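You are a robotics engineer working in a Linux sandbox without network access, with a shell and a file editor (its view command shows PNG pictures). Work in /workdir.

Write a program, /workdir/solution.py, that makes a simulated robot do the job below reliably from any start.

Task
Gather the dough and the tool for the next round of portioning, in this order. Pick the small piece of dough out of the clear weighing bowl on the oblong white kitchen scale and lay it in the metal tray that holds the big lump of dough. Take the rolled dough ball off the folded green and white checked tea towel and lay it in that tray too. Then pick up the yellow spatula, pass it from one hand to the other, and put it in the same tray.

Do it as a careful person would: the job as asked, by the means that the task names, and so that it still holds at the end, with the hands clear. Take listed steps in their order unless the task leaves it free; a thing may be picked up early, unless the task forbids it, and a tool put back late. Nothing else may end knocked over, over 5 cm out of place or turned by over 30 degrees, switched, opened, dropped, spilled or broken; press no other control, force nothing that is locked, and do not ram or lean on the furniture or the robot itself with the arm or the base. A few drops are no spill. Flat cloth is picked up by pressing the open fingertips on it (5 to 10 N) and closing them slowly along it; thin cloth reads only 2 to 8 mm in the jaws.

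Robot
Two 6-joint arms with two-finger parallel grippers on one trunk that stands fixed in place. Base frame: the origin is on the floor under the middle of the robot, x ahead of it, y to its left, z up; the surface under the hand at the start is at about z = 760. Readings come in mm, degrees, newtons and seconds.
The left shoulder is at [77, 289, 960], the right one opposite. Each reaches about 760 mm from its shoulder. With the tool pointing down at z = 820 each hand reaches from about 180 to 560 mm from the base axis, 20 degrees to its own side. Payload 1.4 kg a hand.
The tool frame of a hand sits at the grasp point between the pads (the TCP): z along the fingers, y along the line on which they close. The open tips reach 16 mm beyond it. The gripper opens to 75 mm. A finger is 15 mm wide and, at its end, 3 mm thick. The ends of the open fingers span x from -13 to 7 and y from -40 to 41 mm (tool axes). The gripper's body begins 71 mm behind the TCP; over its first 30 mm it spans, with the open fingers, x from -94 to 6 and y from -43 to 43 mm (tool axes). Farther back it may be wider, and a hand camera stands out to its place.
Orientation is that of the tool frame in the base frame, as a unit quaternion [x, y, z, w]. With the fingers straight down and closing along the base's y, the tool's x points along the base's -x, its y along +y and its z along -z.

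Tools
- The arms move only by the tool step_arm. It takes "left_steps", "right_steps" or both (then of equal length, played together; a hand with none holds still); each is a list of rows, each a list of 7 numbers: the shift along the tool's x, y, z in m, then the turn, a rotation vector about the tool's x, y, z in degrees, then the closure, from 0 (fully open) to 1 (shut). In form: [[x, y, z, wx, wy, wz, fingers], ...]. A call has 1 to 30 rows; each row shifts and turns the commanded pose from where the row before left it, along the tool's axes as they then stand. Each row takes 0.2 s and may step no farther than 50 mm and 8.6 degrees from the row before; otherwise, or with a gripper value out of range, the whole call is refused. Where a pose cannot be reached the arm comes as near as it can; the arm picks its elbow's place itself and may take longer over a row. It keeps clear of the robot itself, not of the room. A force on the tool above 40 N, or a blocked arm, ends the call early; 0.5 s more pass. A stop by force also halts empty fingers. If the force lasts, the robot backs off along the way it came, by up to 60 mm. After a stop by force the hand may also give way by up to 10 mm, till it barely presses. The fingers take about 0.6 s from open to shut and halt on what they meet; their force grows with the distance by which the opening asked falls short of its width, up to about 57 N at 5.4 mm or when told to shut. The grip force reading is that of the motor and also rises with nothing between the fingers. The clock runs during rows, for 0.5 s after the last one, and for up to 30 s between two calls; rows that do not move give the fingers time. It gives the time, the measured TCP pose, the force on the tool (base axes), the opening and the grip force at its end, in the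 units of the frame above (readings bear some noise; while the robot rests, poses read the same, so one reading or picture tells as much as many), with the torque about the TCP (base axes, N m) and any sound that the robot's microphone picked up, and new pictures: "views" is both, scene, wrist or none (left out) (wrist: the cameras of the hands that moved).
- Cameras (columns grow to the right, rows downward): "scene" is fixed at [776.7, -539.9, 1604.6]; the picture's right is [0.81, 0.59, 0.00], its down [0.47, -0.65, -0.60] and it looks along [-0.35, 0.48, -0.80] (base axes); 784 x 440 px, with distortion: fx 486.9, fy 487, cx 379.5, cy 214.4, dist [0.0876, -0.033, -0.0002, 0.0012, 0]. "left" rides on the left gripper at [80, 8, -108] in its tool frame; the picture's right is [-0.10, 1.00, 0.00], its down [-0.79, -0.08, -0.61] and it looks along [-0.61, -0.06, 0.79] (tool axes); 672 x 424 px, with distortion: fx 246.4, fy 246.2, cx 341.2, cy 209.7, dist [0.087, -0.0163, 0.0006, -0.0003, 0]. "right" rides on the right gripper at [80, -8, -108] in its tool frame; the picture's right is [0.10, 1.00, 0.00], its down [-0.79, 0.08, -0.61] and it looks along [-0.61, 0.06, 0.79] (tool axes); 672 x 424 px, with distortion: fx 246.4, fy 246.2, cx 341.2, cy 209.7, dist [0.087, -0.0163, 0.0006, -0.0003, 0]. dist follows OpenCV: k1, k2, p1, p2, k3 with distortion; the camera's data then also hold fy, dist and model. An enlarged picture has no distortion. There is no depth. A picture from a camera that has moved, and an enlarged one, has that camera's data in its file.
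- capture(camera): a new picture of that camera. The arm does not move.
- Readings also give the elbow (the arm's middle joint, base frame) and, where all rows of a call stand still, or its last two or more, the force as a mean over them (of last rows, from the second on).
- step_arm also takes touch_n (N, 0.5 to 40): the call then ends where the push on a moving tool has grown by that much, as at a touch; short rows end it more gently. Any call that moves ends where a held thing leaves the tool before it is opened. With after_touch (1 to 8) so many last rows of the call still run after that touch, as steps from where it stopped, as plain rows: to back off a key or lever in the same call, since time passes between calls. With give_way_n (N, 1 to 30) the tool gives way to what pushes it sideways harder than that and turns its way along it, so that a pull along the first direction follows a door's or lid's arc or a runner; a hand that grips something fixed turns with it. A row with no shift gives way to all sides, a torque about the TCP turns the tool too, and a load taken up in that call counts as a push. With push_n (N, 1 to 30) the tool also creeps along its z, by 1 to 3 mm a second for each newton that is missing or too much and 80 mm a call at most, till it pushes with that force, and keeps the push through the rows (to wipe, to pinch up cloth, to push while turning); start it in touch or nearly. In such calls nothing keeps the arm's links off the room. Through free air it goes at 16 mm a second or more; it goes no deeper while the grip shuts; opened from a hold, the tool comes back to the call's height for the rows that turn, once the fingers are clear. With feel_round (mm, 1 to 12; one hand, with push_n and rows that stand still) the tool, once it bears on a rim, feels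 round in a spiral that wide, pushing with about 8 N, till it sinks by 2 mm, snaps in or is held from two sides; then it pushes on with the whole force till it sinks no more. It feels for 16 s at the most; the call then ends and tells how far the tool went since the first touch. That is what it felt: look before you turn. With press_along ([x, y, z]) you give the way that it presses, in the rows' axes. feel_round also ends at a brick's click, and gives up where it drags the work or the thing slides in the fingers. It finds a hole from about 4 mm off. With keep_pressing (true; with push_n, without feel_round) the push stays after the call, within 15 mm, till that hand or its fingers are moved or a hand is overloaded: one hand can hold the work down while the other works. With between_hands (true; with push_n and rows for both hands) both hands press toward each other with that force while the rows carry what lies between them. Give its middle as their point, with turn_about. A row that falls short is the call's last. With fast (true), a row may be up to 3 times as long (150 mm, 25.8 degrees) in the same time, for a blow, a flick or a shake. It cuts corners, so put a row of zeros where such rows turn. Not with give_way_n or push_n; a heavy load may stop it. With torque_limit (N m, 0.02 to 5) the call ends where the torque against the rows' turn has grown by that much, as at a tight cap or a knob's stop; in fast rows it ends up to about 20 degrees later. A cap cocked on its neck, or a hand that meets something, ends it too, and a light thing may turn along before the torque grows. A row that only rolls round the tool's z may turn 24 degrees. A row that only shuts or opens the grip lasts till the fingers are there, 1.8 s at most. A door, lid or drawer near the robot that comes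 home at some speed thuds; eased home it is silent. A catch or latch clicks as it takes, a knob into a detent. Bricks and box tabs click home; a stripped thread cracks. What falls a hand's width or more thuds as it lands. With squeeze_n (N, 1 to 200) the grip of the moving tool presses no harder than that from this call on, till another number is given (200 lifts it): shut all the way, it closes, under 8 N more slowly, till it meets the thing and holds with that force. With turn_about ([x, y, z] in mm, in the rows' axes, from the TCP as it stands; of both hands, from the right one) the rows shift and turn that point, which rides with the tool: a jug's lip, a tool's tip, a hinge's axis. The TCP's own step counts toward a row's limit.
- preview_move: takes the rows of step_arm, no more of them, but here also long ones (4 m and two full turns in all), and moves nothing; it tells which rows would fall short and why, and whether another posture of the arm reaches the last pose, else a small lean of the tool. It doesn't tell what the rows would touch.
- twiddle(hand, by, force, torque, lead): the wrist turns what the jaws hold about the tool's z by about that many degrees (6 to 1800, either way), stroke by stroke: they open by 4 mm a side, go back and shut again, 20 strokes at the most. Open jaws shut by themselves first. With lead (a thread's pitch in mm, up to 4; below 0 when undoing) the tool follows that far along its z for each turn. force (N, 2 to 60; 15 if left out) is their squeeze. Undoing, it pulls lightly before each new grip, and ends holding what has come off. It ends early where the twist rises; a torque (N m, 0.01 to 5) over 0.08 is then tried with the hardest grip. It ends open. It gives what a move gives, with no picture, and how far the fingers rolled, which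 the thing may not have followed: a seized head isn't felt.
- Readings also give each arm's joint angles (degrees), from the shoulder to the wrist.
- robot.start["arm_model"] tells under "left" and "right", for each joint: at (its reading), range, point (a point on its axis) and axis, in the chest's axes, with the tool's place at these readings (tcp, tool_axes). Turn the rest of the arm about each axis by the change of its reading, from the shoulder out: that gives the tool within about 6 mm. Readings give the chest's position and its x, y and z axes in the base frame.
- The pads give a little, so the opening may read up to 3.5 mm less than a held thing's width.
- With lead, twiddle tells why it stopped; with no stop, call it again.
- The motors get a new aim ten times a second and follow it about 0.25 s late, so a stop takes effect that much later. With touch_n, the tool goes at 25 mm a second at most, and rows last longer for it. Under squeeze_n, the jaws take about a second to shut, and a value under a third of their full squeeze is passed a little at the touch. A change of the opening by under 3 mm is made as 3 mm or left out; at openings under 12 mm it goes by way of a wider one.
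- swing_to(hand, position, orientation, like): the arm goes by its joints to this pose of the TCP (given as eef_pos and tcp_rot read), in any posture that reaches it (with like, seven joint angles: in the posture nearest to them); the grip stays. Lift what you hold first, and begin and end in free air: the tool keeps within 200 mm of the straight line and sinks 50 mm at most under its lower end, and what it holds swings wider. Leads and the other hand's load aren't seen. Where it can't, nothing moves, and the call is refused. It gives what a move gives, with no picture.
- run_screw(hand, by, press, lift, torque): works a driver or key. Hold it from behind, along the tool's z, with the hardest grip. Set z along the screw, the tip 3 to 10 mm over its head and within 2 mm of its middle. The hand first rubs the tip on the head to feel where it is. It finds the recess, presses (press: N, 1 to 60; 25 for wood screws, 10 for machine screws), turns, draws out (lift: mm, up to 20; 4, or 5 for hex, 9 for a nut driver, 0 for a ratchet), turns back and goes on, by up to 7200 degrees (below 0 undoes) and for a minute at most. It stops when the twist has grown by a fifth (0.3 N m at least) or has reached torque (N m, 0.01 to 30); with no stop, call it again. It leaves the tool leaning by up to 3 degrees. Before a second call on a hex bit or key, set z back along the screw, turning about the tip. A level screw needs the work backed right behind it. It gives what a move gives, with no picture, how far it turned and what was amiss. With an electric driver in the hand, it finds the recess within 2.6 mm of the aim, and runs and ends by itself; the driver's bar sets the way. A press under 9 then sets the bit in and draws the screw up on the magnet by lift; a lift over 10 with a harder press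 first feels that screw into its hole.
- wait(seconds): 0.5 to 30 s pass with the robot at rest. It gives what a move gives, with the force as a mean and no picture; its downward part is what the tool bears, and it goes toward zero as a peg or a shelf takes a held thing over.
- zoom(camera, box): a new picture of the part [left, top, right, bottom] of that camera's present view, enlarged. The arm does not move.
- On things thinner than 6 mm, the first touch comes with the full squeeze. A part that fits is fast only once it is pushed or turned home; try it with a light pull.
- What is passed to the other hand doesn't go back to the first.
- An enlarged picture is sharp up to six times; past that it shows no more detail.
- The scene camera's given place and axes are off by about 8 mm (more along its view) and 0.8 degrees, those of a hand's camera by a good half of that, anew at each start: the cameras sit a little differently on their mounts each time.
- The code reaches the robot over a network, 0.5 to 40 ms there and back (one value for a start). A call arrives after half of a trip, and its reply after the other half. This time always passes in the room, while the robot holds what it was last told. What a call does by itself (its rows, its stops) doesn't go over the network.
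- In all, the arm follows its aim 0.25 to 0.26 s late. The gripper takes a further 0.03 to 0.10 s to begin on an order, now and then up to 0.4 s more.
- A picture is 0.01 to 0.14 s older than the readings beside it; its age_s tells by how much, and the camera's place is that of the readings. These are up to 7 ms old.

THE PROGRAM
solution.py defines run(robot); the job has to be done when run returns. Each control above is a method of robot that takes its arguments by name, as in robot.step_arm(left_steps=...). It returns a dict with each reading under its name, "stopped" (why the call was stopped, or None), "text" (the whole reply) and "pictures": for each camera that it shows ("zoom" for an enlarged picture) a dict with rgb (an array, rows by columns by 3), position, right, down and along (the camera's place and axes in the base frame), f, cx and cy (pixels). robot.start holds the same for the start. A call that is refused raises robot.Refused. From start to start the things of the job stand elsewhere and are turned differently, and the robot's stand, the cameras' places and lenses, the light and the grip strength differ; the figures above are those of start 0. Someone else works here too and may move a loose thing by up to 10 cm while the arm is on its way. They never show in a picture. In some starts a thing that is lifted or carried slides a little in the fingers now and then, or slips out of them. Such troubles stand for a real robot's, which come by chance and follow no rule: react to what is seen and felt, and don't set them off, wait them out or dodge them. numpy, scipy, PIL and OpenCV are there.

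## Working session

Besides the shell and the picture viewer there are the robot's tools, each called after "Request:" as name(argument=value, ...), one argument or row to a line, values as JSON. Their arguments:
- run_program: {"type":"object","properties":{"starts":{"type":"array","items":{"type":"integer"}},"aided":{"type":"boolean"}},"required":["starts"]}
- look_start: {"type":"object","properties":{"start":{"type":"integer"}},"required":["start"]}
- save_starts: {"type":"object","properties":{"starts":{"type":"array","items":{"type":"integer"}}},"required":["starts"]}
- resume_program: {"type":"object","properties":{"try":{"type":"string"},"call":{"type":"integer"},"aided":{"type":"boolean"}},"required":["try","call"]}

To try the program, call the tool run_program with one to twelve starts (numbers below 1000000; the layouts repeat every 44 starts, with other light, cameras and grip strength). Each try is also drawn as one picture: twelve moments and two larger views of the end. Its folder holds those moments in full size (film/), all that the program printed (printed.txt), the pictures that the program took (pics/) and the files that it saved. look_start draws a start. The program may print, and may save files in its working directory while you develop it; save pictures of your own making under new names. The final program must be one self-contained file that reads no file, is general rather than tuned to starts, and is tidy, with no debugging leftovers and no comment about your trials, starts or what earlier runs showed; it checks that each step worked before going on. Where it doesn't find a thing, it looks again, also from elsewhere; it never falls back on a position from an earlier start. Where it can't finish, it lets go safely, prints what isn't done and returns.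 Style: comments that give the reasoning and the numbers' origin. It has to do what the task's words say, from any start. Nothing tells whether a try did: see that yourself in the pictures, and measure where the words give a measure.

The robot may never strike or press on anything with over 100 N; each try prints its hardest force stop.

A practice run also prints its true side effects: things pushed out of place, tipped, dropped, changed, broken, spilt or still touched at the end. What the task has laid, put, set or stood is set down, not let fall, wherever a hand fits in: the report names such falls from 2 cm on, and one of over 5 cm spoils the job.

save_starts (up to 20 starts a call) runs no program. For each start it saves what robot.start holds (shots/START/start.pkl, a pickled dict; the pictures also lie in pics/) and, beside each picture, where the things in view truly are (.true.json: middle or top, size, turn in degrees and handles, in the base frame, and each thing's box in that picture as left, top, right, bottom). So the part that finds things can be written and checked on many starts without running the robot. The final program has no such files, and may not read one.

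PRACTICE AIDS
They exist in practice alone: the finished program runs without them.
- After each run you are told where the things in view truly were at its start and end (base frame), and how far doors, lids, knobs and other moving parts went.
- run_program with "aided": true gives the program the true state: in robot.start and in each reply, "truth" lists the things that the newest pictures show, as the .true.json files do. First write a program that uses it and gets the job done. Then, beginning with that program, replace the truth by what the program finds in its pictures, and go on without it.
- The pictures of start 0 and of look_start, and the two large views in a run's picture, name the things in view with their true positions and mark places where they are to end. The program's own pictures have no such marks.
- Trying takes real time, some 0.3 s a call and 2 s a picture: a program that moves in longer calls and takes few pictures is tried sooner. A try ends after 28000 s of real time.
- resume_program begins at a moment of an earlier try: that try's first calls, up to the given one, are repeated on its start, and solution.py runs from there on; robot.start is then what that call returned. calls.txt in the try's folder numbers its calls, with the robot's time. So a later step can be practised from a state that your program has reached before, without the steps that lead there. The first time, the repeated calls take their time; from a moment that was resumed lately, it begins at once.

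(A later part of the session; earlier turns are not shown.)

```bash
cd /workdir; wc -l src/*.py; cat src/a_base.py src/b_view.py src/c_calib.py
```

```text
   181 src/a_base.py
   150 src/b_view.py
   229 src/c_calib.py
   165 src/d_find.py
   127 src/e_eyes.py
   346 src/f_move.py
   280 src/g_plan.py
   194 src/h_bench.py
   553 src/i_job.py
  2225 total
"""Gather the dough and the spatula in the work tray.

Lengths are in mm and angles in degrees, in the base frame unless said otherwise. A pose is a
pair (position, rotation matrix); where noted, both may be stacks of many poses.
"""
import itertools

import cv2
import numpy as np
from scipy import ndimage
from scipy.linalg import block_diag
from scipy.optimize import least_squares
from scipy.spatial import cKDTree
from scipy.spatial.transform import Rotation

TABLE = 760.0
TRAY_FLOOR, TOWEL, SCALE, BOWL_FLOOR = TABLE + 2, TABLE + 14, TABLE + 31, TABLE + 42
DOUGH_MIDDLE = 11.5                    # a ball's or a piece's middle above what it lies on
SIDE = {"left": 1.0, "right": -1.0}
OTHER = {"left": "right", "right": "left"}
X, Y, Z = np.eye(3)
DOWN = np.diag([-1.0, 1.0, -1.0])


class Trouble(Exception):
    """A step did not work out; the message says how."""


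# ---------------------------------------------------------------- geometry

def turn(axis, degrees):
    """Rotation matrix about an axis; a stack of them for an array of angles."""
    return Rotation.from_rotvec(np.multiply.outer(degrees, axis), degrees=True).as_matrix()


def inverse(rot):
    return np.swapaxes(rot, -1, -2)


def rotated(rot, vector):
    return np.einsum("...ij,...j->...i", rot, vector)


def placed(pose, points):
    """Points given in the frame of a pose (or of each of a stack), in the base frame."""
    return pose[0][..., None, :] + points @ inverse(pose[1])


def chained(a, b):
    """The pose b, given in the frame of a, in the base frame."""
    return a[0] + rotated(a[1], b[0]), a[1] @ b[1]


def undone(pose):
    return -rotated(inverse(pose[1]), pose[0]), inverse(pose[1])


def unit(v):
    return v / np.linalg.norm(v, axis=-1, keepdims=True)


def combinations(*values):
    """One flat array for each argument, together running through all combinations."""
    return [a.ravel() for a in np.meshgrid(*values, indexing="ij")]


def sin(degrees):
    return np.sin(np.radians(degrees))


def cos(degrees):
    return np.cos(np.radians(degrees))


def atan2(y, x):
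    return np.degrees(np.arctan2(y, x))


CIRCLE = turn(Z, np.arange(0.0, 360, 10)) @ X


# ---------------------------------------------------------------- the arm's kinematics
# The lengths and ranges are those of robot.start["arm_model"]. The six joints are counted
# alike for both arms: azimuth, shoulder, elbow, and the wrist's pitch, yaw and roll.

UPPER_ARM, FOREARM, WRIST_LINK = 264.0, 252.24, 74.0
STRAIGHT = 13.76                       # the elbow's reading with the arm stretched out
TCP_FROM_WRIST = np.array([44.0, 0.0, 166.3])
# Some degrees inside the ranges. The elbow stays 13 degrees bent, which costs 3 mm of reach:
# any straighter, and the few mm by which the command leads the tool are out of reach.
LOWEST = np.array([-140.0, -80.0, STRAIGHT + 13, -84.0, -82.0, -113.0])
HIGHEST = np.array([140.0, 110.0, 165.0, 84.0, 82.0, 113.0])


def arm_base(hand):
    return np.array([60.0, 300.0 * SIDE[hand], 960.0])


def joints_read(reply, hand):
    q = np.delete(reply[hand + "_joint angles"], 2)
    return (q - [0, 0, 0, 0, 90, 0]) * [-SIDE[hand], 1, 1, 1, SIDE[hand], SIDE[hand]]


def forward_kinematics(hand, q):
    azimuth, shoulder, elbow, bend, yaw, roll = np.moveaxis(q, -1, 0)
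    forearm, pitch = shoulder + elbow - STRAIGHT, shoulder + elbow + bend - 180
    out = 20 + UPPER_ARM * sin(shoulder) + FOREARM * sin(forearm) - WRIST_LINK * sin(pitch)
    up = UPPER_ARM * cos(shoulder) + FOREARM * cos(forearm) - WRIST_LINK * cos(pitch)
    wrist = arm_base(hand) + np.stack([out * cos(azimuth), out * sin(azimuth), up], -1)
    rot = turn(Z, azimuth) @ turn(Y, pitch) @ turn(X, yaw) @ turn(Z, roll) @ DOWN
    return wrist + rot @ TCP_FROM_WRIST, rot


def inverse_kinematics(hand, pose):
    """Elbow-up joints for a pose or a stack; beyond reach the elbow comes out straight."""
    x, y, z = np.moveaxis(pose[0] - pose[1] @ TCP_FROM_WRIST - arm_base(hand), -1, 0)
    azimuth = atan2(y, x)
    rot = turn(Z, -azimuth) @ pose[1] @ DOWN
    pitch = atan2(rot[..., 0, 2], rot[..., 2, 2])
    yaw = atan2(-rot[..., 1, 2], np.hypot(rot[..., 1, 0], rot[..., 1, 1]))
    roll = atan2(rot[..., 1, 0], rot[..., 1, 1])
    out, up = np.hypot(x, y) - 20 + WRIST_LINK * sin(pitch), z + WRIST_LINK * cos(pitch)
    cosine = (out ** 2 + up ** 2 - UPPER_ARM ** 2 - FOREARM ** 2) / (2 * UPPER_ARM * FOREARM)
    knee = np.degrees(np.arccos(np.clip(cosine, -1, 1)))
    shoulder = atan2(out, up) - atan2(FOREARM * sin(knee), UPPER_ARM + FOREARM * cos(knee))
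    elbow = knee + STRAIGHT
    return np.stack([azimuth, shoulder, elbow, pitch - shoulder - elbow + 180, yaw, roll], -1)


def spare_travel(q):
    """How far the joint nearest to its limit still is from it; below 0 is out of range."""
    return np.minimum(q - LOWEST, HIGHEST - q).min(-1)


def gravity_torques(q):
    """N m on shoulder, elbow and wrist pitch, for links of 1.3 and 0.9 kg and a 1.5 kg hand."""
    wrist = -1.55 * sin(q[..., 1] + q[..., 2] + q[..., 3] - 180)
    elbow = wrist + 4.85 * sin(q[..., 1] + q[..., 2] - STRAIGHT)
    none = 0 * wrist
    return np.stack([none, elbow + 7.9 * sin(q[..., 1]), elbow, wrist, none, none], -1)


def pointing(hand, place, tilt=0.0, lean=0.0, roll=0.0):
    """Fingers down at a place, then tilted away from the arm's base, leant aside and rolled."""
    x, y, _ = np.moveaxis(place - arm_base(hand), -1, 0)
    return turn(Z, atan2(y, x)) @ turn(Y, -tilt) @ turn(X, lean) @ turn(Z, roll) @ DOWN


# ---------------------------------------------------------------- the hand's shape
# In the tool frame, from the description of the gripper and from pictures of it.

OPEN = 75.0
TIP = 16.0


def block(x, y, z, step=9):
    """Points at most a step apart on the faces of a box, given by its three spans."""
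    axes = [np.linspace(a, b, int(np.ceil((b - a) / step)) + 1) for a, b in (x, y, z)]
    points = np.column_stack(combinations(*axes))
    return points[(points[:, :, None] == np.array([x, y, z])).any((1, 2))]


def finger(opening, sign):
    """A finger is a wedge: its edge on the camera's side is straight, the other slants."""
    slices = []
    for z in (TIP, 12, *range(7, -69, -6)):
        back = np.interp(z, [-52, -37, TIP], [-92, -50, -4])
        thickness = np.interp(z, [-55, -10, TIP], [25, 7, 2.6])
        slices.append(block((back, 6.5), (opening / 2, opening / 2 + thickness), (z, z)))
    return np.vstack(slices) * [1, sign, 1]


PALM = block((-94, 6), (-43, 43), (-88, -64))
MOTOR = block((-73, -15), (-29, 29), (-180, -88))
STALK = block((-15, 80), (-13, 13), (-124, -114))
CAMERA = [87, 0, -117.5] + block((-11, 11), (-20, 20), (-9, 9)) @ turn(Y, 37.5)


def hand_parts(opening):
    return [finger(opening, 1), finger(opening, -1), PALM, MOTOR, STALK, CAMERA]


# ---------------------------------------------------------------- pictures

def white_of(rgb):
    """The camera's colour cast, from the bright, nearly grey pixels of table, floor and trays."""
    pixels = rgb.reshape(-1, 3).astype(np.float32)
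    high, low = pixels.max(1), pixels.min(1)
    grey = pixels[(high > 80) & (high < 245) & (high - low < 0.22 * high)]
    return np.median(grey / grey.mean(1, keepdims=True), 0) if len(grey) else np.ones(3, "f")


def camera_pose(picture):
    axes = np.column_stack([picture["right"], picture["down"], picture["along"]])
    return np.array(picture["position"], float), Rotation.from_matrix(axes).as_matrix()


class View:
    """A picture sorted by colour, with its camera's name and pose and the arm's joints."""

    def __init__(self, camera, joints, picture, white):
        self.camera, self.joints, self.pose = camera, joints, camera_pose(picture)
        self.spots, self.paired = [], {}       # what may be a landmark, and which one it is
        self.f = picture["f"]
        self.lens = np.array([[self.f, 0, picture["cx"]],
                              [0, picture.get("fy") or self.f, picture["cy"]], [0, 0, 1]])
        self.distortion = np.array(picture.get("dist", np.zeros(5)), float)
        rgb = cv2.GaussianBlur(picture["rgb"] / (255 * white), (0, 0), 0.7).astype(np.float32)
        self.grey = rgb.mean(2)
        self.hue, self.saturation, value = cv2.split(cv2.cvtColor(rgb, cv2.COLOR_RGB2HSV))
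        # After white balance dough has a hue of 42-50, the spatula 56-62, the towel's checks
        # 120-135, and wood under 35. Dough has a saturation of 0.45 and its reflections half
        # of that. The others vary with glare, so they end where they lose a share of their own.
        lit = value > 0.13
        warmth = self.warmth = self.saturation * (lit & (self.hue > 35) & (self.hue < 70))
        lemon = cv2.GaussianBlur(warmth ** 2 * (self.hue - 53.5), (0, 0), 2) > 0
        self.dough = ndimage.binary_opening(~lemon & (warmth > 0.27), np.ones((3, 3)))
        self.yellow = lemon & (warmth > np.maximum(0.25, 0.55 * ndimage.maximum_filter(warmth, 7)))
        green = self.saturation * (lit & (abs(self.hue - 125) < 22))
        self.green = green > np.maximum(0.2, 0.7 * ndimage.maximum_filter(green, 15))
        self.hidden = np.ones_like(lit)        # the picture's border and what the hands cover
        self.hidden[2:-2, 2:-2] = False
        self.veiled = np.zeros_like(lit)       # where the bowl's wall may be in the way

    def rays(self, pixels):
        """Unit rays in the camera's frame through pixels (column, row)."""
        flat = cv2.undistortPoints(np.reshape(pixels, (-1, 1, 2)).astype(float),
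                                   self.lens, self.distortion)[:, 0]
        return unit(np.column_stack([flat, np.ones(len(flat))]))

    def on_level(self, rays, z):
        """Where rays meet the level z. Those that never do end far away."""
        rays = rays @ self.pose[1].T
        return self.pose[0] + rays * ((z - self.pose[0][2]) / np.minimum(rays[..., 2:], -0.01))

    def pixels(self, points):
        """Where points show. Those behind the camera come out far off the picture."""
        local = (points - self.pose[0]) @ self.pose[1]
        flat = local[..., :2] / np.maximum(local[..., 2:], 0.3 * abs(local[..., :2]).sum(
            -1, keepdims=True) + 1e-6)
        r2 = np.minimum((flat ** 2).sum(-1, keepdims=True), 3.0)
        flat = flat * (1 + self.distortion[0] * r2 + self.distortion[1] * r2 ** 2)
        return flat * self.lens.diagonal()[:2] + self.lens[:2, 2]

    def sample(self, image, points, outside=0.0):
        """An image's values where points show."""
        columns, rows = np.moveaxis(self.pixels(points), -1, 0)
        return ndimage.map_coordinates(image.astype(np.float32), [rows, columns], order=1,
                                       cval=outside)

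    def shows(self, points):
        return self.sample(self.hidden, points, outside=1.0) < 0.5

    def cover(self, mask, points):
        """Mark what a convex body covers."""
        points = points[(points - self.pose[0]) @ self.pose[1][:, 2] > 10]
        if len(points):
            hull = cv2.convexHull(self.pixels(points).astype("i"))
            cv2.fillConvexPoly(mask.view(np.uint8), hull, 1)
            cv2.polylines(mask.view(np.uint8), [hull], True, 1, thickness=3)

    def unveil(self, points):
        """Look for dough among points of the bowl, whose wall pales it and whose rim cuts it."""
        self.cover(self.veiled, points)
        pale = self.warmth > np.maximum(0.085, 0.5 * ndimage.maximum_filter(self.warmth, 5))
        pale = ndimage.binary_opening(pale & self.veiled & ~self.yellow, np.ones((3, 3)))
        self.dough = self.dough & ~self.veiled | ndimage.binary_closing(pale, np.ones((3, 3)), 6)


class Spot:
    """Something seen in a picture: its kind and the ray through its middle."""

    def __init__(self, kind, view, ray):
        self.kind, self.view, self.ray = kind, view, ray
        self.radius, self.slimness, self.whole = 1.0, 1.0, True

    def at(self, level):
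        return self.view.on_level(self.ray, level)

    def size(self, level):
        """The radius in mm that it has if it lies at that level."""
        return self.radius * np.linalg.norm(self.at(level) - self.view.pose[0])

    def miss(self, points):
        """By how much its ray misses points."""
        origin, rot = self.view.pose
        return np.linalg.norm(np.cross(points - origin, rot @ self.ray), axis=-1)


class Blob(Spot):
    """A patch of one colour, with its radius as an angle and its shape."""

    def __init__(self, kind, view, where, cutting):
        rays = view.rays(np.column_stack(where[::-1]))
        weight = rays[:, 2] ** 3                 # a pixel's solid angle, times f squared
        super().__init__(kind, view, unit(weight @ rays))
        self.radius = np.sqrt(weight.sum() / np.pi) / view.f
        off = rays - np.outer(rays @ self.ray, self.ray)
        spread, axes = np.linalg.eigh((off.T * weight) @ off / weight.sum())
        short, long = 2 * np.sqrt(spread[1:] + 1e-9)     # the half axes of an ellipse like it
        self.slimness, self.focus = long / short, axes[:, 2] * np.sqrt(long ** 2 - short ** 2)
        self.cut = cutting[where].any()
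        self.whole = self.radius ** 2 > 0.92 * short * long and not self.cut

    def spheroid(self, level):
        """Its shape as a spheroid that lies level: the short radius and the way to a focus."""
        near, far = self.view.on_level(self.ray + np.outer([-0.1, 0.1], self.focus), level)
        return self.size(level) / np.sqrt(self.slimness), 5 * (far - near)


def patches(mask, least):
    labels, _ = ndimage.label(mask)
    found = ndimage.value_indices(labels, ignore_value=0).values()
    return [where for where in found if len(where[0]) >= least]


def dough_blobs(view):
    """The patches of dough; the packets' yellows are redder, paler or stronger."""
    return [Blob("dough", view, where, view.hidden)
            for where in patches(ndimage.binary_fill_holes(view.dough), 30)
            if view.veiled[where].all() or 41 < np.median(view.hue[where]) < 51
            and 0.3 < np.median(view.saturation[where]) < 0.58]


def towel_checks(view):
    """The towel's dark squares, about 20 mm wide."""
    cutting = view.hidden | ndimage.binary_dilation(view.dough | view.yellow, iterations=3)
    blobs = [Blob("check", view, where, cutting)
             for where in patches(ndimage.binary_opening(view.green), 20)]
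    return [b for b in blobs if b.slimness < 2.2 and 6 < b.size(TOWEL) < 15]


# ---------------------------------------------------------------- calibration
# A hand lies some degrees and up to 20 mm from where it is read, and the cameras sit askew.
# A Kalman filter estimates these errors together with the places of landmarks (bits of dough,
# the towel's checks, the spatula's ends): every picture that shows some of them improves both.

GATE = 14.0                            # 99.9 % of the chi-square distribution in two dimensions

# Standard deviations. A camera's turn (3) and shift (3) on its mount come first in both.
SCENE_ERRORS = np.array([0.55] * 3 + [4.5, 4.5, 9.0])
ARM_ERRORS = np.array([0.35] * 3 + [3.0, 3.0, 7.0]
                      + [1.0, 1.0, 1.0, 3.5, 3.5, 3.5]      # joint offsets
                      + [0.0, 0.05, 0.2, 0.2, 0.0, 0.0]     # give, degrees per N m
                      + [0.5, 0.5, 0.0, 10.0, 6.0, 6.0])    # turn and shift of the arm's base
MOUNT, OFFSETS, GIVE, BASE = slice(0, 6), slice(6, 12), slice(12, 18), slice(18, 24)
USUAL_GIVE = np.array([0.0, 0.04, 0.6, 0.25, 0.0, 0.0])
PLAY = np.array([0.13] * 3 + [0.5] * 3)        # how far the gears let a hand stray at one reading
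# What the model leaves out, as a drift for each 100 degrees that the joints travel.
DRIFT = np.r_[np.zeros(6), [0.05] * 3, [0.2] * 3, np.zeros(9), [0.7] * 3]


def small_pose(errors):
    return errors[3:], Rotation.from_rotvec(errors[:3], degrees=True).as_matrix()


def bearings(rays):
    """Two numbers for a ray that stay close to angles in radians all over a wide picture."""
    return 2 * rays[..., :2] / (1 + rays[..., 2:])


def bearings_of(points, camera):
    return bearings(unit((points - camera[0]) @ camera[1]))


def pair_up(expected, cov, seen, rarity):
    """The likeliest pairing of expected bearings (n, 2; covariance cov) with seen ones (m, 2).

    Balls and checks lie in grids, so the nearest is often the wrong one. Each plausible first
    pair is therefore tried; it narrows down the others, which are then added, the best first.
    A pair scores its log odds against chance, to which rarity (n, m) adds what the spot is worth.
    """
    n = len(expected)

    def gains(mean, cov, rarity):
        blocks = cov.reshape(n, 2, n, 2)[range(n), :, range(n)] + 1e-12 * np.eye(2)
        off = seen[None] - mean[:, None]
        chi2 = np.einsum("nmi,nij,nmj->nm", off, np.linalg.inv(blocks), off)
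        odds = rarity - 0.5 * (chi2 + np.linalg.slogdet(2 * np.pi * blocks)[1][:, None])
        return np.where(chi2 < GATE, odds, -np.inf)

    first, pairings = gains(expected, cov, rarity), []
    for pair in map(tuple, np.argwhere(first > -np.inf)):
        mean, left, free, odds, score, pairs = expected, cov, rarity.copy(), first, 0.0, []
        best = (-np.inf, [])
        while odds[pair] > -np.inf:    # a poor pair may yet lead on to many good ones
            mark, spot = pair
            rows = slice(2 * mark, 2 * mark + 2)
            gain = left[:, rows] @ np.linalg.inv(left[rows, rows])
            mean = mean + (gain @ (seen[spot] - mean[mark])).reshape(n, 2)
            left = left - gain @ left[rows]
            free[mark], free[:, spot] = -np.inf, -np.inf
            score, pairs = score + odds[pair], pairs + [pair]
            best = max(best, (score, pairs))
            odds = gains(mean, left, free)
            pair = np.unravel_index(odds.argmax(), odds.shape)
        pairings.append(best)
    best, pairs = max(pairings, default=(0.0, []))
    rival = max((score for score, others in pairings
                 if len(set(others) & set(pairs)) < len(others) / 2), default=0.0)
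    return pairs if best > max(rival, 0.0) + 3 else []


def rarity_of(spot):
    """The log of the solid angle that a spot has to itself among those of its kind."""
    apart = [np.linalg.norm(other.ray - spot.ray) for other in spot.view.spots
             if other.kind == spot.kind and other is not spot]
    return 2 * np.log(min(apart + [0.5]))


def slopes(function, x):
    """The derivatives of a function's result by each entry of x, along a new last axis."""
    value = function(x)
    return np.stack([function(x + step) - value for step in 1e-3 * np.eye(len(x))], -1) / 1e-3


class Calibration:
    PARTS = {"scene": slice(0, 6), "left": slice(6, 30), "right": slice(30, 54)}
    MARKS = 54                         # where the landmarks' places begin in the state

    def __init__(self, start):
        self.state = np.zeros(self.MARKS)
        self.cov = np.diag(np.r_[SCENE_ERRORS, ARM_ERRORS, ARM_ERRORS] ** 2)
        self.last_joints = {hand: joints_read(start, hand) for hand in SIDE}
        self.mount = {name: camera_pose(picture) for name, picture in start["pictures"].items()}
        for hand, q in self.last_joints.items():
            self.mount[hand] = chained(undone(forward_kinematics(hand, q)), self.mount[hand])
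        self.kinds, self.sizes, self.blurs = [], [], []      # one entry for each landmark

    @property
    def marks(self):
        return self.state[self.MARKS:].reshape(-1, 3)

    def errors(self, name):
        return self.state[self.PARTS[name]]

    def doubt(self, hand):
        """How uncertain the wrist's offsets still are, in degrees."""
        return np.sqrt(self.cov.diagonal()[self.PARTS[hand]][OFFSETS][3:].max())

    @staticmethod
    def base_error(hand, errors):
        shift, rot = small_pose(errors[BASE])
        return shift + arm_base(hand) - rot @ arm_base(hand), rot

    @staticmethod
    def joint_error(q, errors):
        return errors[OFFSETS] + (USUAL_GIVE + errors[GIVE]) * gravity_torques(q)

    def true_pose(self, hand, q, errors=None):
        """Where the hand really is when its joints read q."""
        errors = self.errors(hand) if errors is None else errors
        return chained(self.base_error(hand, errors),
                       forward_kinematics(hand, q + self.joint_error(q, errors)))

    def joints_for(self, hand, pose):
        """What the joints read when the hand is really at a pose (or at each of a stack)."""
        errors = self.errors(hand)
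        true = inverse_kinematics(hand, chained(undone(self.base_error(hand, errors)), pose))
        return true - self.joint_error(true - self.joint_error(true, errors), errors)

    def mounted(self, name, errors=None):
        """A camera's pose on its hand, or the scene camera's in the room."""
        errors = self.errors(name) if errors is None else errors
        return chained(self.mount[name], small_pose(errors[MOUNT]))

    def camera(self, view, errors=None):
        if view.camera == "scene":
            return self.mounted("scene", errors)
        return chained(self.true_pose(view.camera, view.joints, errors),
                       self.mounted(view.camera, errors))

    def add_mark(self, spot, level, level_error):
        """Make a landmark of a spot whose level is known; sight() then has to pin it down."""
        self.state = np.r_[self.state, spot.at(level)]
        self.cov = np.pad(self.cov, (0, 3))
        self.cov[-3:, -3:] = np.diag([50.0, 50.0, level_error]) ** 2
        self.kinds.append(spot.kind)
        self.sizes.append(spot.size(level))
        # The middle of a ball shows alike from all sides, that of other things within 1 mm.
        self.blurs.append(0.4 if spot.kind == "dough" and spot.slimness < 1.15 else 1.0)
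        return len(self.kinds) - 1

    def forget(self, mark):
        self.kinds[mark] = None

    def plausible(self, jacobian, noise, surprise):
        cov = jacobian @ self.cov @ jacobian.T + noise
        return surprise @ np.linalg.solve(cov, surprise) < GATE * len(surprise) / 2

    def corrected(self, jacobian, noise, surprise):
        """The Kalman step: the new state and covariance."""
        cov = jacobian @ self.cov @ jacobian.T + noise
        gain = np.linalg.solve(cov, jacobian @ self.cov).T
        return self.state + gain @ surprise, self.cov - gain @ cov @ gain.T

    def expect(self, view, state):
        """The landmarks' bearings, linearised at a state: values, Jacobian and noise."""
        part, marks = self.PARTS[view.camera], state[self.MARKS:].reshape(-1, 3)
        camera, n = self.camera(view, state[part]), len(marks)
        by_errors = slopes(lambda e: bearings_of(marks, self.camera(view, e)).ravel(), state[part])
        by_places = slopes(lambda shift: bearings_of(marks + shift, camera), np.zeros(3))
        jacobian = np.zeros((2 * n, len(state)))
        jacobian[:, part], jacobian[:, self.MARKS:] = by_errors, block_diag(*by_places)
        play = by_errors[:, MOUNT] * PLAY * (view.camera != "scene")
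        blur = np.hypot(self.blurs / np.linalg.norm(marks - camera[0], axis=1), 0.4 / view.f)
        expected = bearings_of(marks, camera) + (jacobian @ (self.state - state)).reshape(n, 2)
        return expected, jacobian, play @ play.T + np.diag(np.repeat(blur, 2) ** 2)

    def sight(self, view, given=None):
        """Take in a view's spots, paired with landmarks as given or else as is likeliest."""
        spots = list(given.values()) if given else [s for s in view.spots if s.whole]
        if not spots or not self.kinds:
            return
        if view.camera != "scene":
            part = np.arange(self.MARKS)[self.PARTS[view.camera]]
            travel = np.linalg.norm(view.joints - self.last_joints[view.camera])
            self.cov[part, part] += DRIFT ** 2 * travel / 100
            self.last_joints[view.camera] = view.joints
        view.pose = self.camera(view)
        away = self.marks - view.pose[0]
        sizes = np.outer(np.linalg.norm(away, axis=1), [s.radius for s in spots])
        allowed = np.array([[s.kind == kind and (kind != "dough" or 0.8 < size / own < 1.25)
                             for s, size in zip(spots, row)]
                            for kind, own, row in zip(self.kinds, self.sizes, sizes)])
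        allowed &= (unit(away) @ view.pose[1][:, 2] > 0.3)[:, None]
        rarity = np.where(allowed, [rarity_of(spot) for spot in spots], -np.inf)
        seen, state = bearings(np.array([s.ray for s in spots])), self.state
        unsure = view.camera != "scene" and self.doubt(view.camera) > 2.5
        for _ in range(3 if unsure else 2):    # a hand's first picture may be 8 degrees off
            expected, jacobian, noise = self.expect(view, state)
            pairs = [(mark, i) for i, mark in enumerate(given)] if given else pair_up(
                expected, jacobian @ self.cov @ jacobian.T + noise, seen, rarity)
            # Until a hand's errors are known, balls and checks have to be five to be told
            # apart. The spatula's ends can't be mistaken, so they count three each.
            proof = sum(1 if spots[i].kind in ("dough", "check") else 3 for _, i in pairs)
            if proof < (5 if unsure and not given else 1):
                return
            marks, which = np.array(pairs).T
            rows = (2 * marks[:, None] + [0, 1]).ravel()
            step = jacobian[rows], noise[np.ix_(rows, rows)], (seen[which] - expected[marks]).ravel()
            if given and not self.plausible(*step):
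                return
            state, cov = self.corrected(*step)
        self.state, self.cov = state, cov
        view.paired.update({mark: spots[i] for mark, i in pairs})
        view.pose = self.camera(view)

    def sight_own(self, hand, point, ray):
        """Take in the ray on which a hand's camera sees a point of that same hand."""
        def expected(errors):
            return bearings_of(point, self.mounted(hand, errors))

        jacobian = np.zeros((2, len(self.state)))
        jacobian[:, self.PARTS[hand]] = slopes(expected, self.errors(hand))
        noise = np.eye(2) * 0.003 ** 2         # three quarters of a pixel
        surprise = bearings(ray) - expected(self.errors(hand))
        if self.plausible(jacobian, noise, surprise):
            self.state, self.cov = self.corrected(jacobian, noise, surprise)
```

```bash
cd /workdir; cat src/d_find.py
```

```text
# ---------------------------------------------------------------- the things and their shapes
# Sizes are measured from top-down pictures. A thing that lies level has a "lie": x, y and yaw.

def level_pose(lie, z):
    return np.array([lie[0], lie[1], z]), turn(Z, lie[2])


def own_plane(lie, points):
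    """The x and y of points in a level thing's own frame."""
    return ((points[..., :2] - lie[:2]) @ turn(Z, lie[2])[:2, :2]).T


# The spatula's frame: the origin in the middle of its length, x toward the ring, z up.
SPATULA_LEVEL = TABLE + 3.5            # the handle is 7 thick and 11.6 wide
SPATULA_ENDS = np.array([[-91.5, 0, -2.0], [77.5, 0, 0]])     # blade's tip, ring's middle
SPATULA = np.vstack([block((-91, -17), (-20, 20), (-3.5, 0)), block((-17, 65), (-6, 6), (-3.5, 3.5)),
                     block((65, 91), (-12, 12), (-3.5, 3.5))])


def off_spatula(origin, rays):
    """By how much rays from one origin (all in the spatula's frame) miss it; below 0 they hit."""
    def crossing(z):
        return (origin + rays * (z - origin[2]) / rays[:, 2:]).T[:2]

    def off_box(x, y, start, end, half_width, corner):
        x, y = abs(x - (start + end) / 2) - (end - start) / 2 + corner, abs(y) - half_width + corner
        return np.hypot(x.clip(0), y.clip(0)) + np.maximum(x, y).clip(None, 0) - corner

    misses = []
    for face in (-1, 1):
        x, y = crossing(-2 + 1.3 * face)
        misses.append(off_box(x, y, -91.5, -16.5, 20, np.where(x < -55, 15, 5)))
        misses.append(off_box(*crossing(3.5 * face), -41, 66, 5.8, 0))
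        x, y = crossing(1.5 * face)
        misses.append(abs(np.hypot(x - 77.5, y) - 10.4) - 3.1)
    return np.min(misses, 0)


def yellow_outline(view, keep):
    """Rays through the edge of the yellow patches, where keep(rays) holds and nothing cuts them."""
    edge = view.yellow & ~ndimage.binary_erosion(view.yellow)
    rows, columns = np.nonzero(edge & ~ndimage.binary_dilation(view.hidden, iterations=2))
    if not len(rows):
        return np.zeros((0, 3))
    rays = view.rays(np.column_stack([columns, rows]))
    rays = rays[keep(rays)]
    return rays[::len(rays) // 400 + 1]


def fit_spatula(outlines, guess, play):
    """Fit the spatula to outlines [(view, rays)], near a guess and within play (3 turns, 3 shifts).

    Returns the pose and the share of the outline that it explains.
    """
    def misses(x):
        pose = chained(guess, small_pose(x[:6] * play))
        out = []
        for view, rays in outlines:
            origin, rot = chained(undone(pose), view.pose)
            pixel = np.linalg.norm(origin) / view.f
            out.append(off_spatula(origin, rays @ rot.T) / pixel + 0.7 + 0.25 * x[6])
        return np.concatenate(out)

    def weighed(x, width):
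        # The edges of things in front of it fall inside the outline, so big misses count little.
        # Neighbouring pixels err alike, so each counts as a third.
        miss = misses(x)
        return np.r_[np.sign(miss) * width * np.sqrt(np.log1p((miss / width) ** 2)) / 3, x]

    x = np.zeros(7)                    # the last is by how much blur has fattened the patch
    for width in (6.0, 1.0):
        x = least_squares(weighed, x, args=(width,), max_nfev=25, ftol=1e-4).x
    return chained(guess, small_pose(x[:6] * play)), np.mean(abs(misses(x)) < 2)


def find_spatula(view, level=SPATULA_LEVEL, play=(1, 1, 20, 30, 30, 3)):
    """The pose of the spatula, lying about level, or None."""
    labels, _ = ndimage.label(ndimage.binary_dilation(view.yellow, iterations=2))
    found = ndimage.value_indices(labels * view.yellow, ignore_value=0).values()
    for rows, columns in sorted(found, key=lambda patch: -len(patch[0]))[:2]:
        points = view.on_level(view.rays(np.column_stack([columns, rows])), level)
        middle = points.mean(0)
        axis = np.linalg.svd(points - middle, full_matrices=False)[2][0]
        along = (points - middle) @ axis
        rays = yellow_outline(view, lambda r: np.linalg.norm(
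            view.on_level(r, level) - middle, axis=1) < 170)
        if len(rays) < 50 or not 70 < np.ptp(along) < 260:
            continue
        # Either end may be the blade, and either may be hidden.
        fits = [fit_spatula([(view, rays)], (middle + axis * (end - 91 * np.sign(end)),
                                             turn(Z, atan2(axis[1], axis[0]) + flip)), np.array(play))
                for flip in (0, 180)
                for end in (along.min(), along.max())[:1 if np.ptp(along) > 170 else 2]]
        pose, share = max(fits, key=lambda fit: fit[1])
        if share > 0.75:
            return pose
    return None


class Rim:
    """The outline of a tray's or bowl's rim: a superellipse of some power at some level."""

    def __init__(self, half_length, half_width, power, level):
        self.half, self.power, self.level = np.array([half_length, half_width]), power, level
        angles = np.arange(0, 360, 2.5)
        points = np.array([cos(angles), sin(angles)])
        self.points = (points / self.share(*points)).T
        dx, dy = (np.roll(self.points, 1, 0) - np.roll(self.points, -1, 0)).T
        self.normals = atan2(dx, -dy)
        self.period = 90 if half_length == half_width else 180

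    def share(self, x, y):
        """How far out points of its own plane lie: 0 in the middle, 1 at the rim."""
        return (abs(x / self.half[0]) ** self.power
                + abs(y / self.half[1]) ** self.power) ** (1 / self.power)

    def edges(self, views, around, reach):
        """A top-down map (1 mm) of the edges at the rim's level: e ** (2i * their direction)."""
        x, y = np.meshgrid(*[np.arange(-reach, reach + 1.0)] * 2, indexing="ij")
        points = np.stack([x + around[0], y + around[1], 0 * x + self.level], -1)
        total, count = 0, 0
        for view in views:
            image = np.log(view.sample(view.grey, points) + 0.1)
            gx, gy = (ndimage.gaussian_filter(image, 1.0, order=o) for o in ((1, 0), (0, 1)))
            edge = ndimage.gaussian_filter((gx + 1j * gy) ** 2, 1.3)
            # Faint edges count nearly as much as strong ones; 1 % of brightness per mm is half.
            shown = ndimage.binary_erosion(view.shows(points), iterations=3)
            total, count = total + shown * edge / (abs(edge) + 0.01 ** 2), count + shown
        return total / np.maximum(count, 1)

    def fit(self, views, inside, reach):
        """The lie, within reach of a point, at which most of the rim shows, and how much (0 to 1)."""
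        span = int(reach + np.linalg.norm(self.points, axis=1).max()) + 15
        edges = self.edges(views, inside, span)

        def best(image, shifts, yaws):
            scores = []
            for yaw in yaws:
                points = self.points @ turn(Z, yaw)[:2, :2].T
                x, y = np.rint(shifts.T[:, :, None] + points.T[:, None] + span).astype(int)
                agreement = (image[x, y] * np.exp(-2j * np.radians(self.normals + yaw))).real
                scores.append((agreement * abs(agreement) ** 2).mean(1))
            scores = np.array(scores)
            return [(scores[i, j], shifts[j], yaws[i]) for i, j in enumerate(scores.argmax(1))]

        def square(half, step):
            return np.column_stack(combinations(*[np.arange(-half, half + 0.1, step)] * 2))

        rough = best(ndimage.gaussian_filter(edges, 1.5), square(reach, 4), range(0, self.period, 3))
        fine = [fit for _, shift, yaw in sorted(rough, key=lambda fit: -fit[0])[:6]
                for fit in best(edges, shift + square(4, 1), yaw + np.arange(-1.5, 2, 0.5))]
        score, shift, yaw = max(fine, key=lambda fit: fit[0])
        return np.r_[inside[:2] + shift, yaw], score

    def follow(self, views, lie, reach):
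        """Fit it near a lie. Of the yaws that look alike, this gives the nearest."""
        found, score = self.fit(views, lie, reach)
        found[2] -= self.period * round((found[2] - lie[2]) / self.period)
        return found, score


TRAY = Rim(144.0, 144.0, 30, TABLE + 27)
BOWL = Rim(124.0, 90.5, 2.8, TABLE + 104)
```

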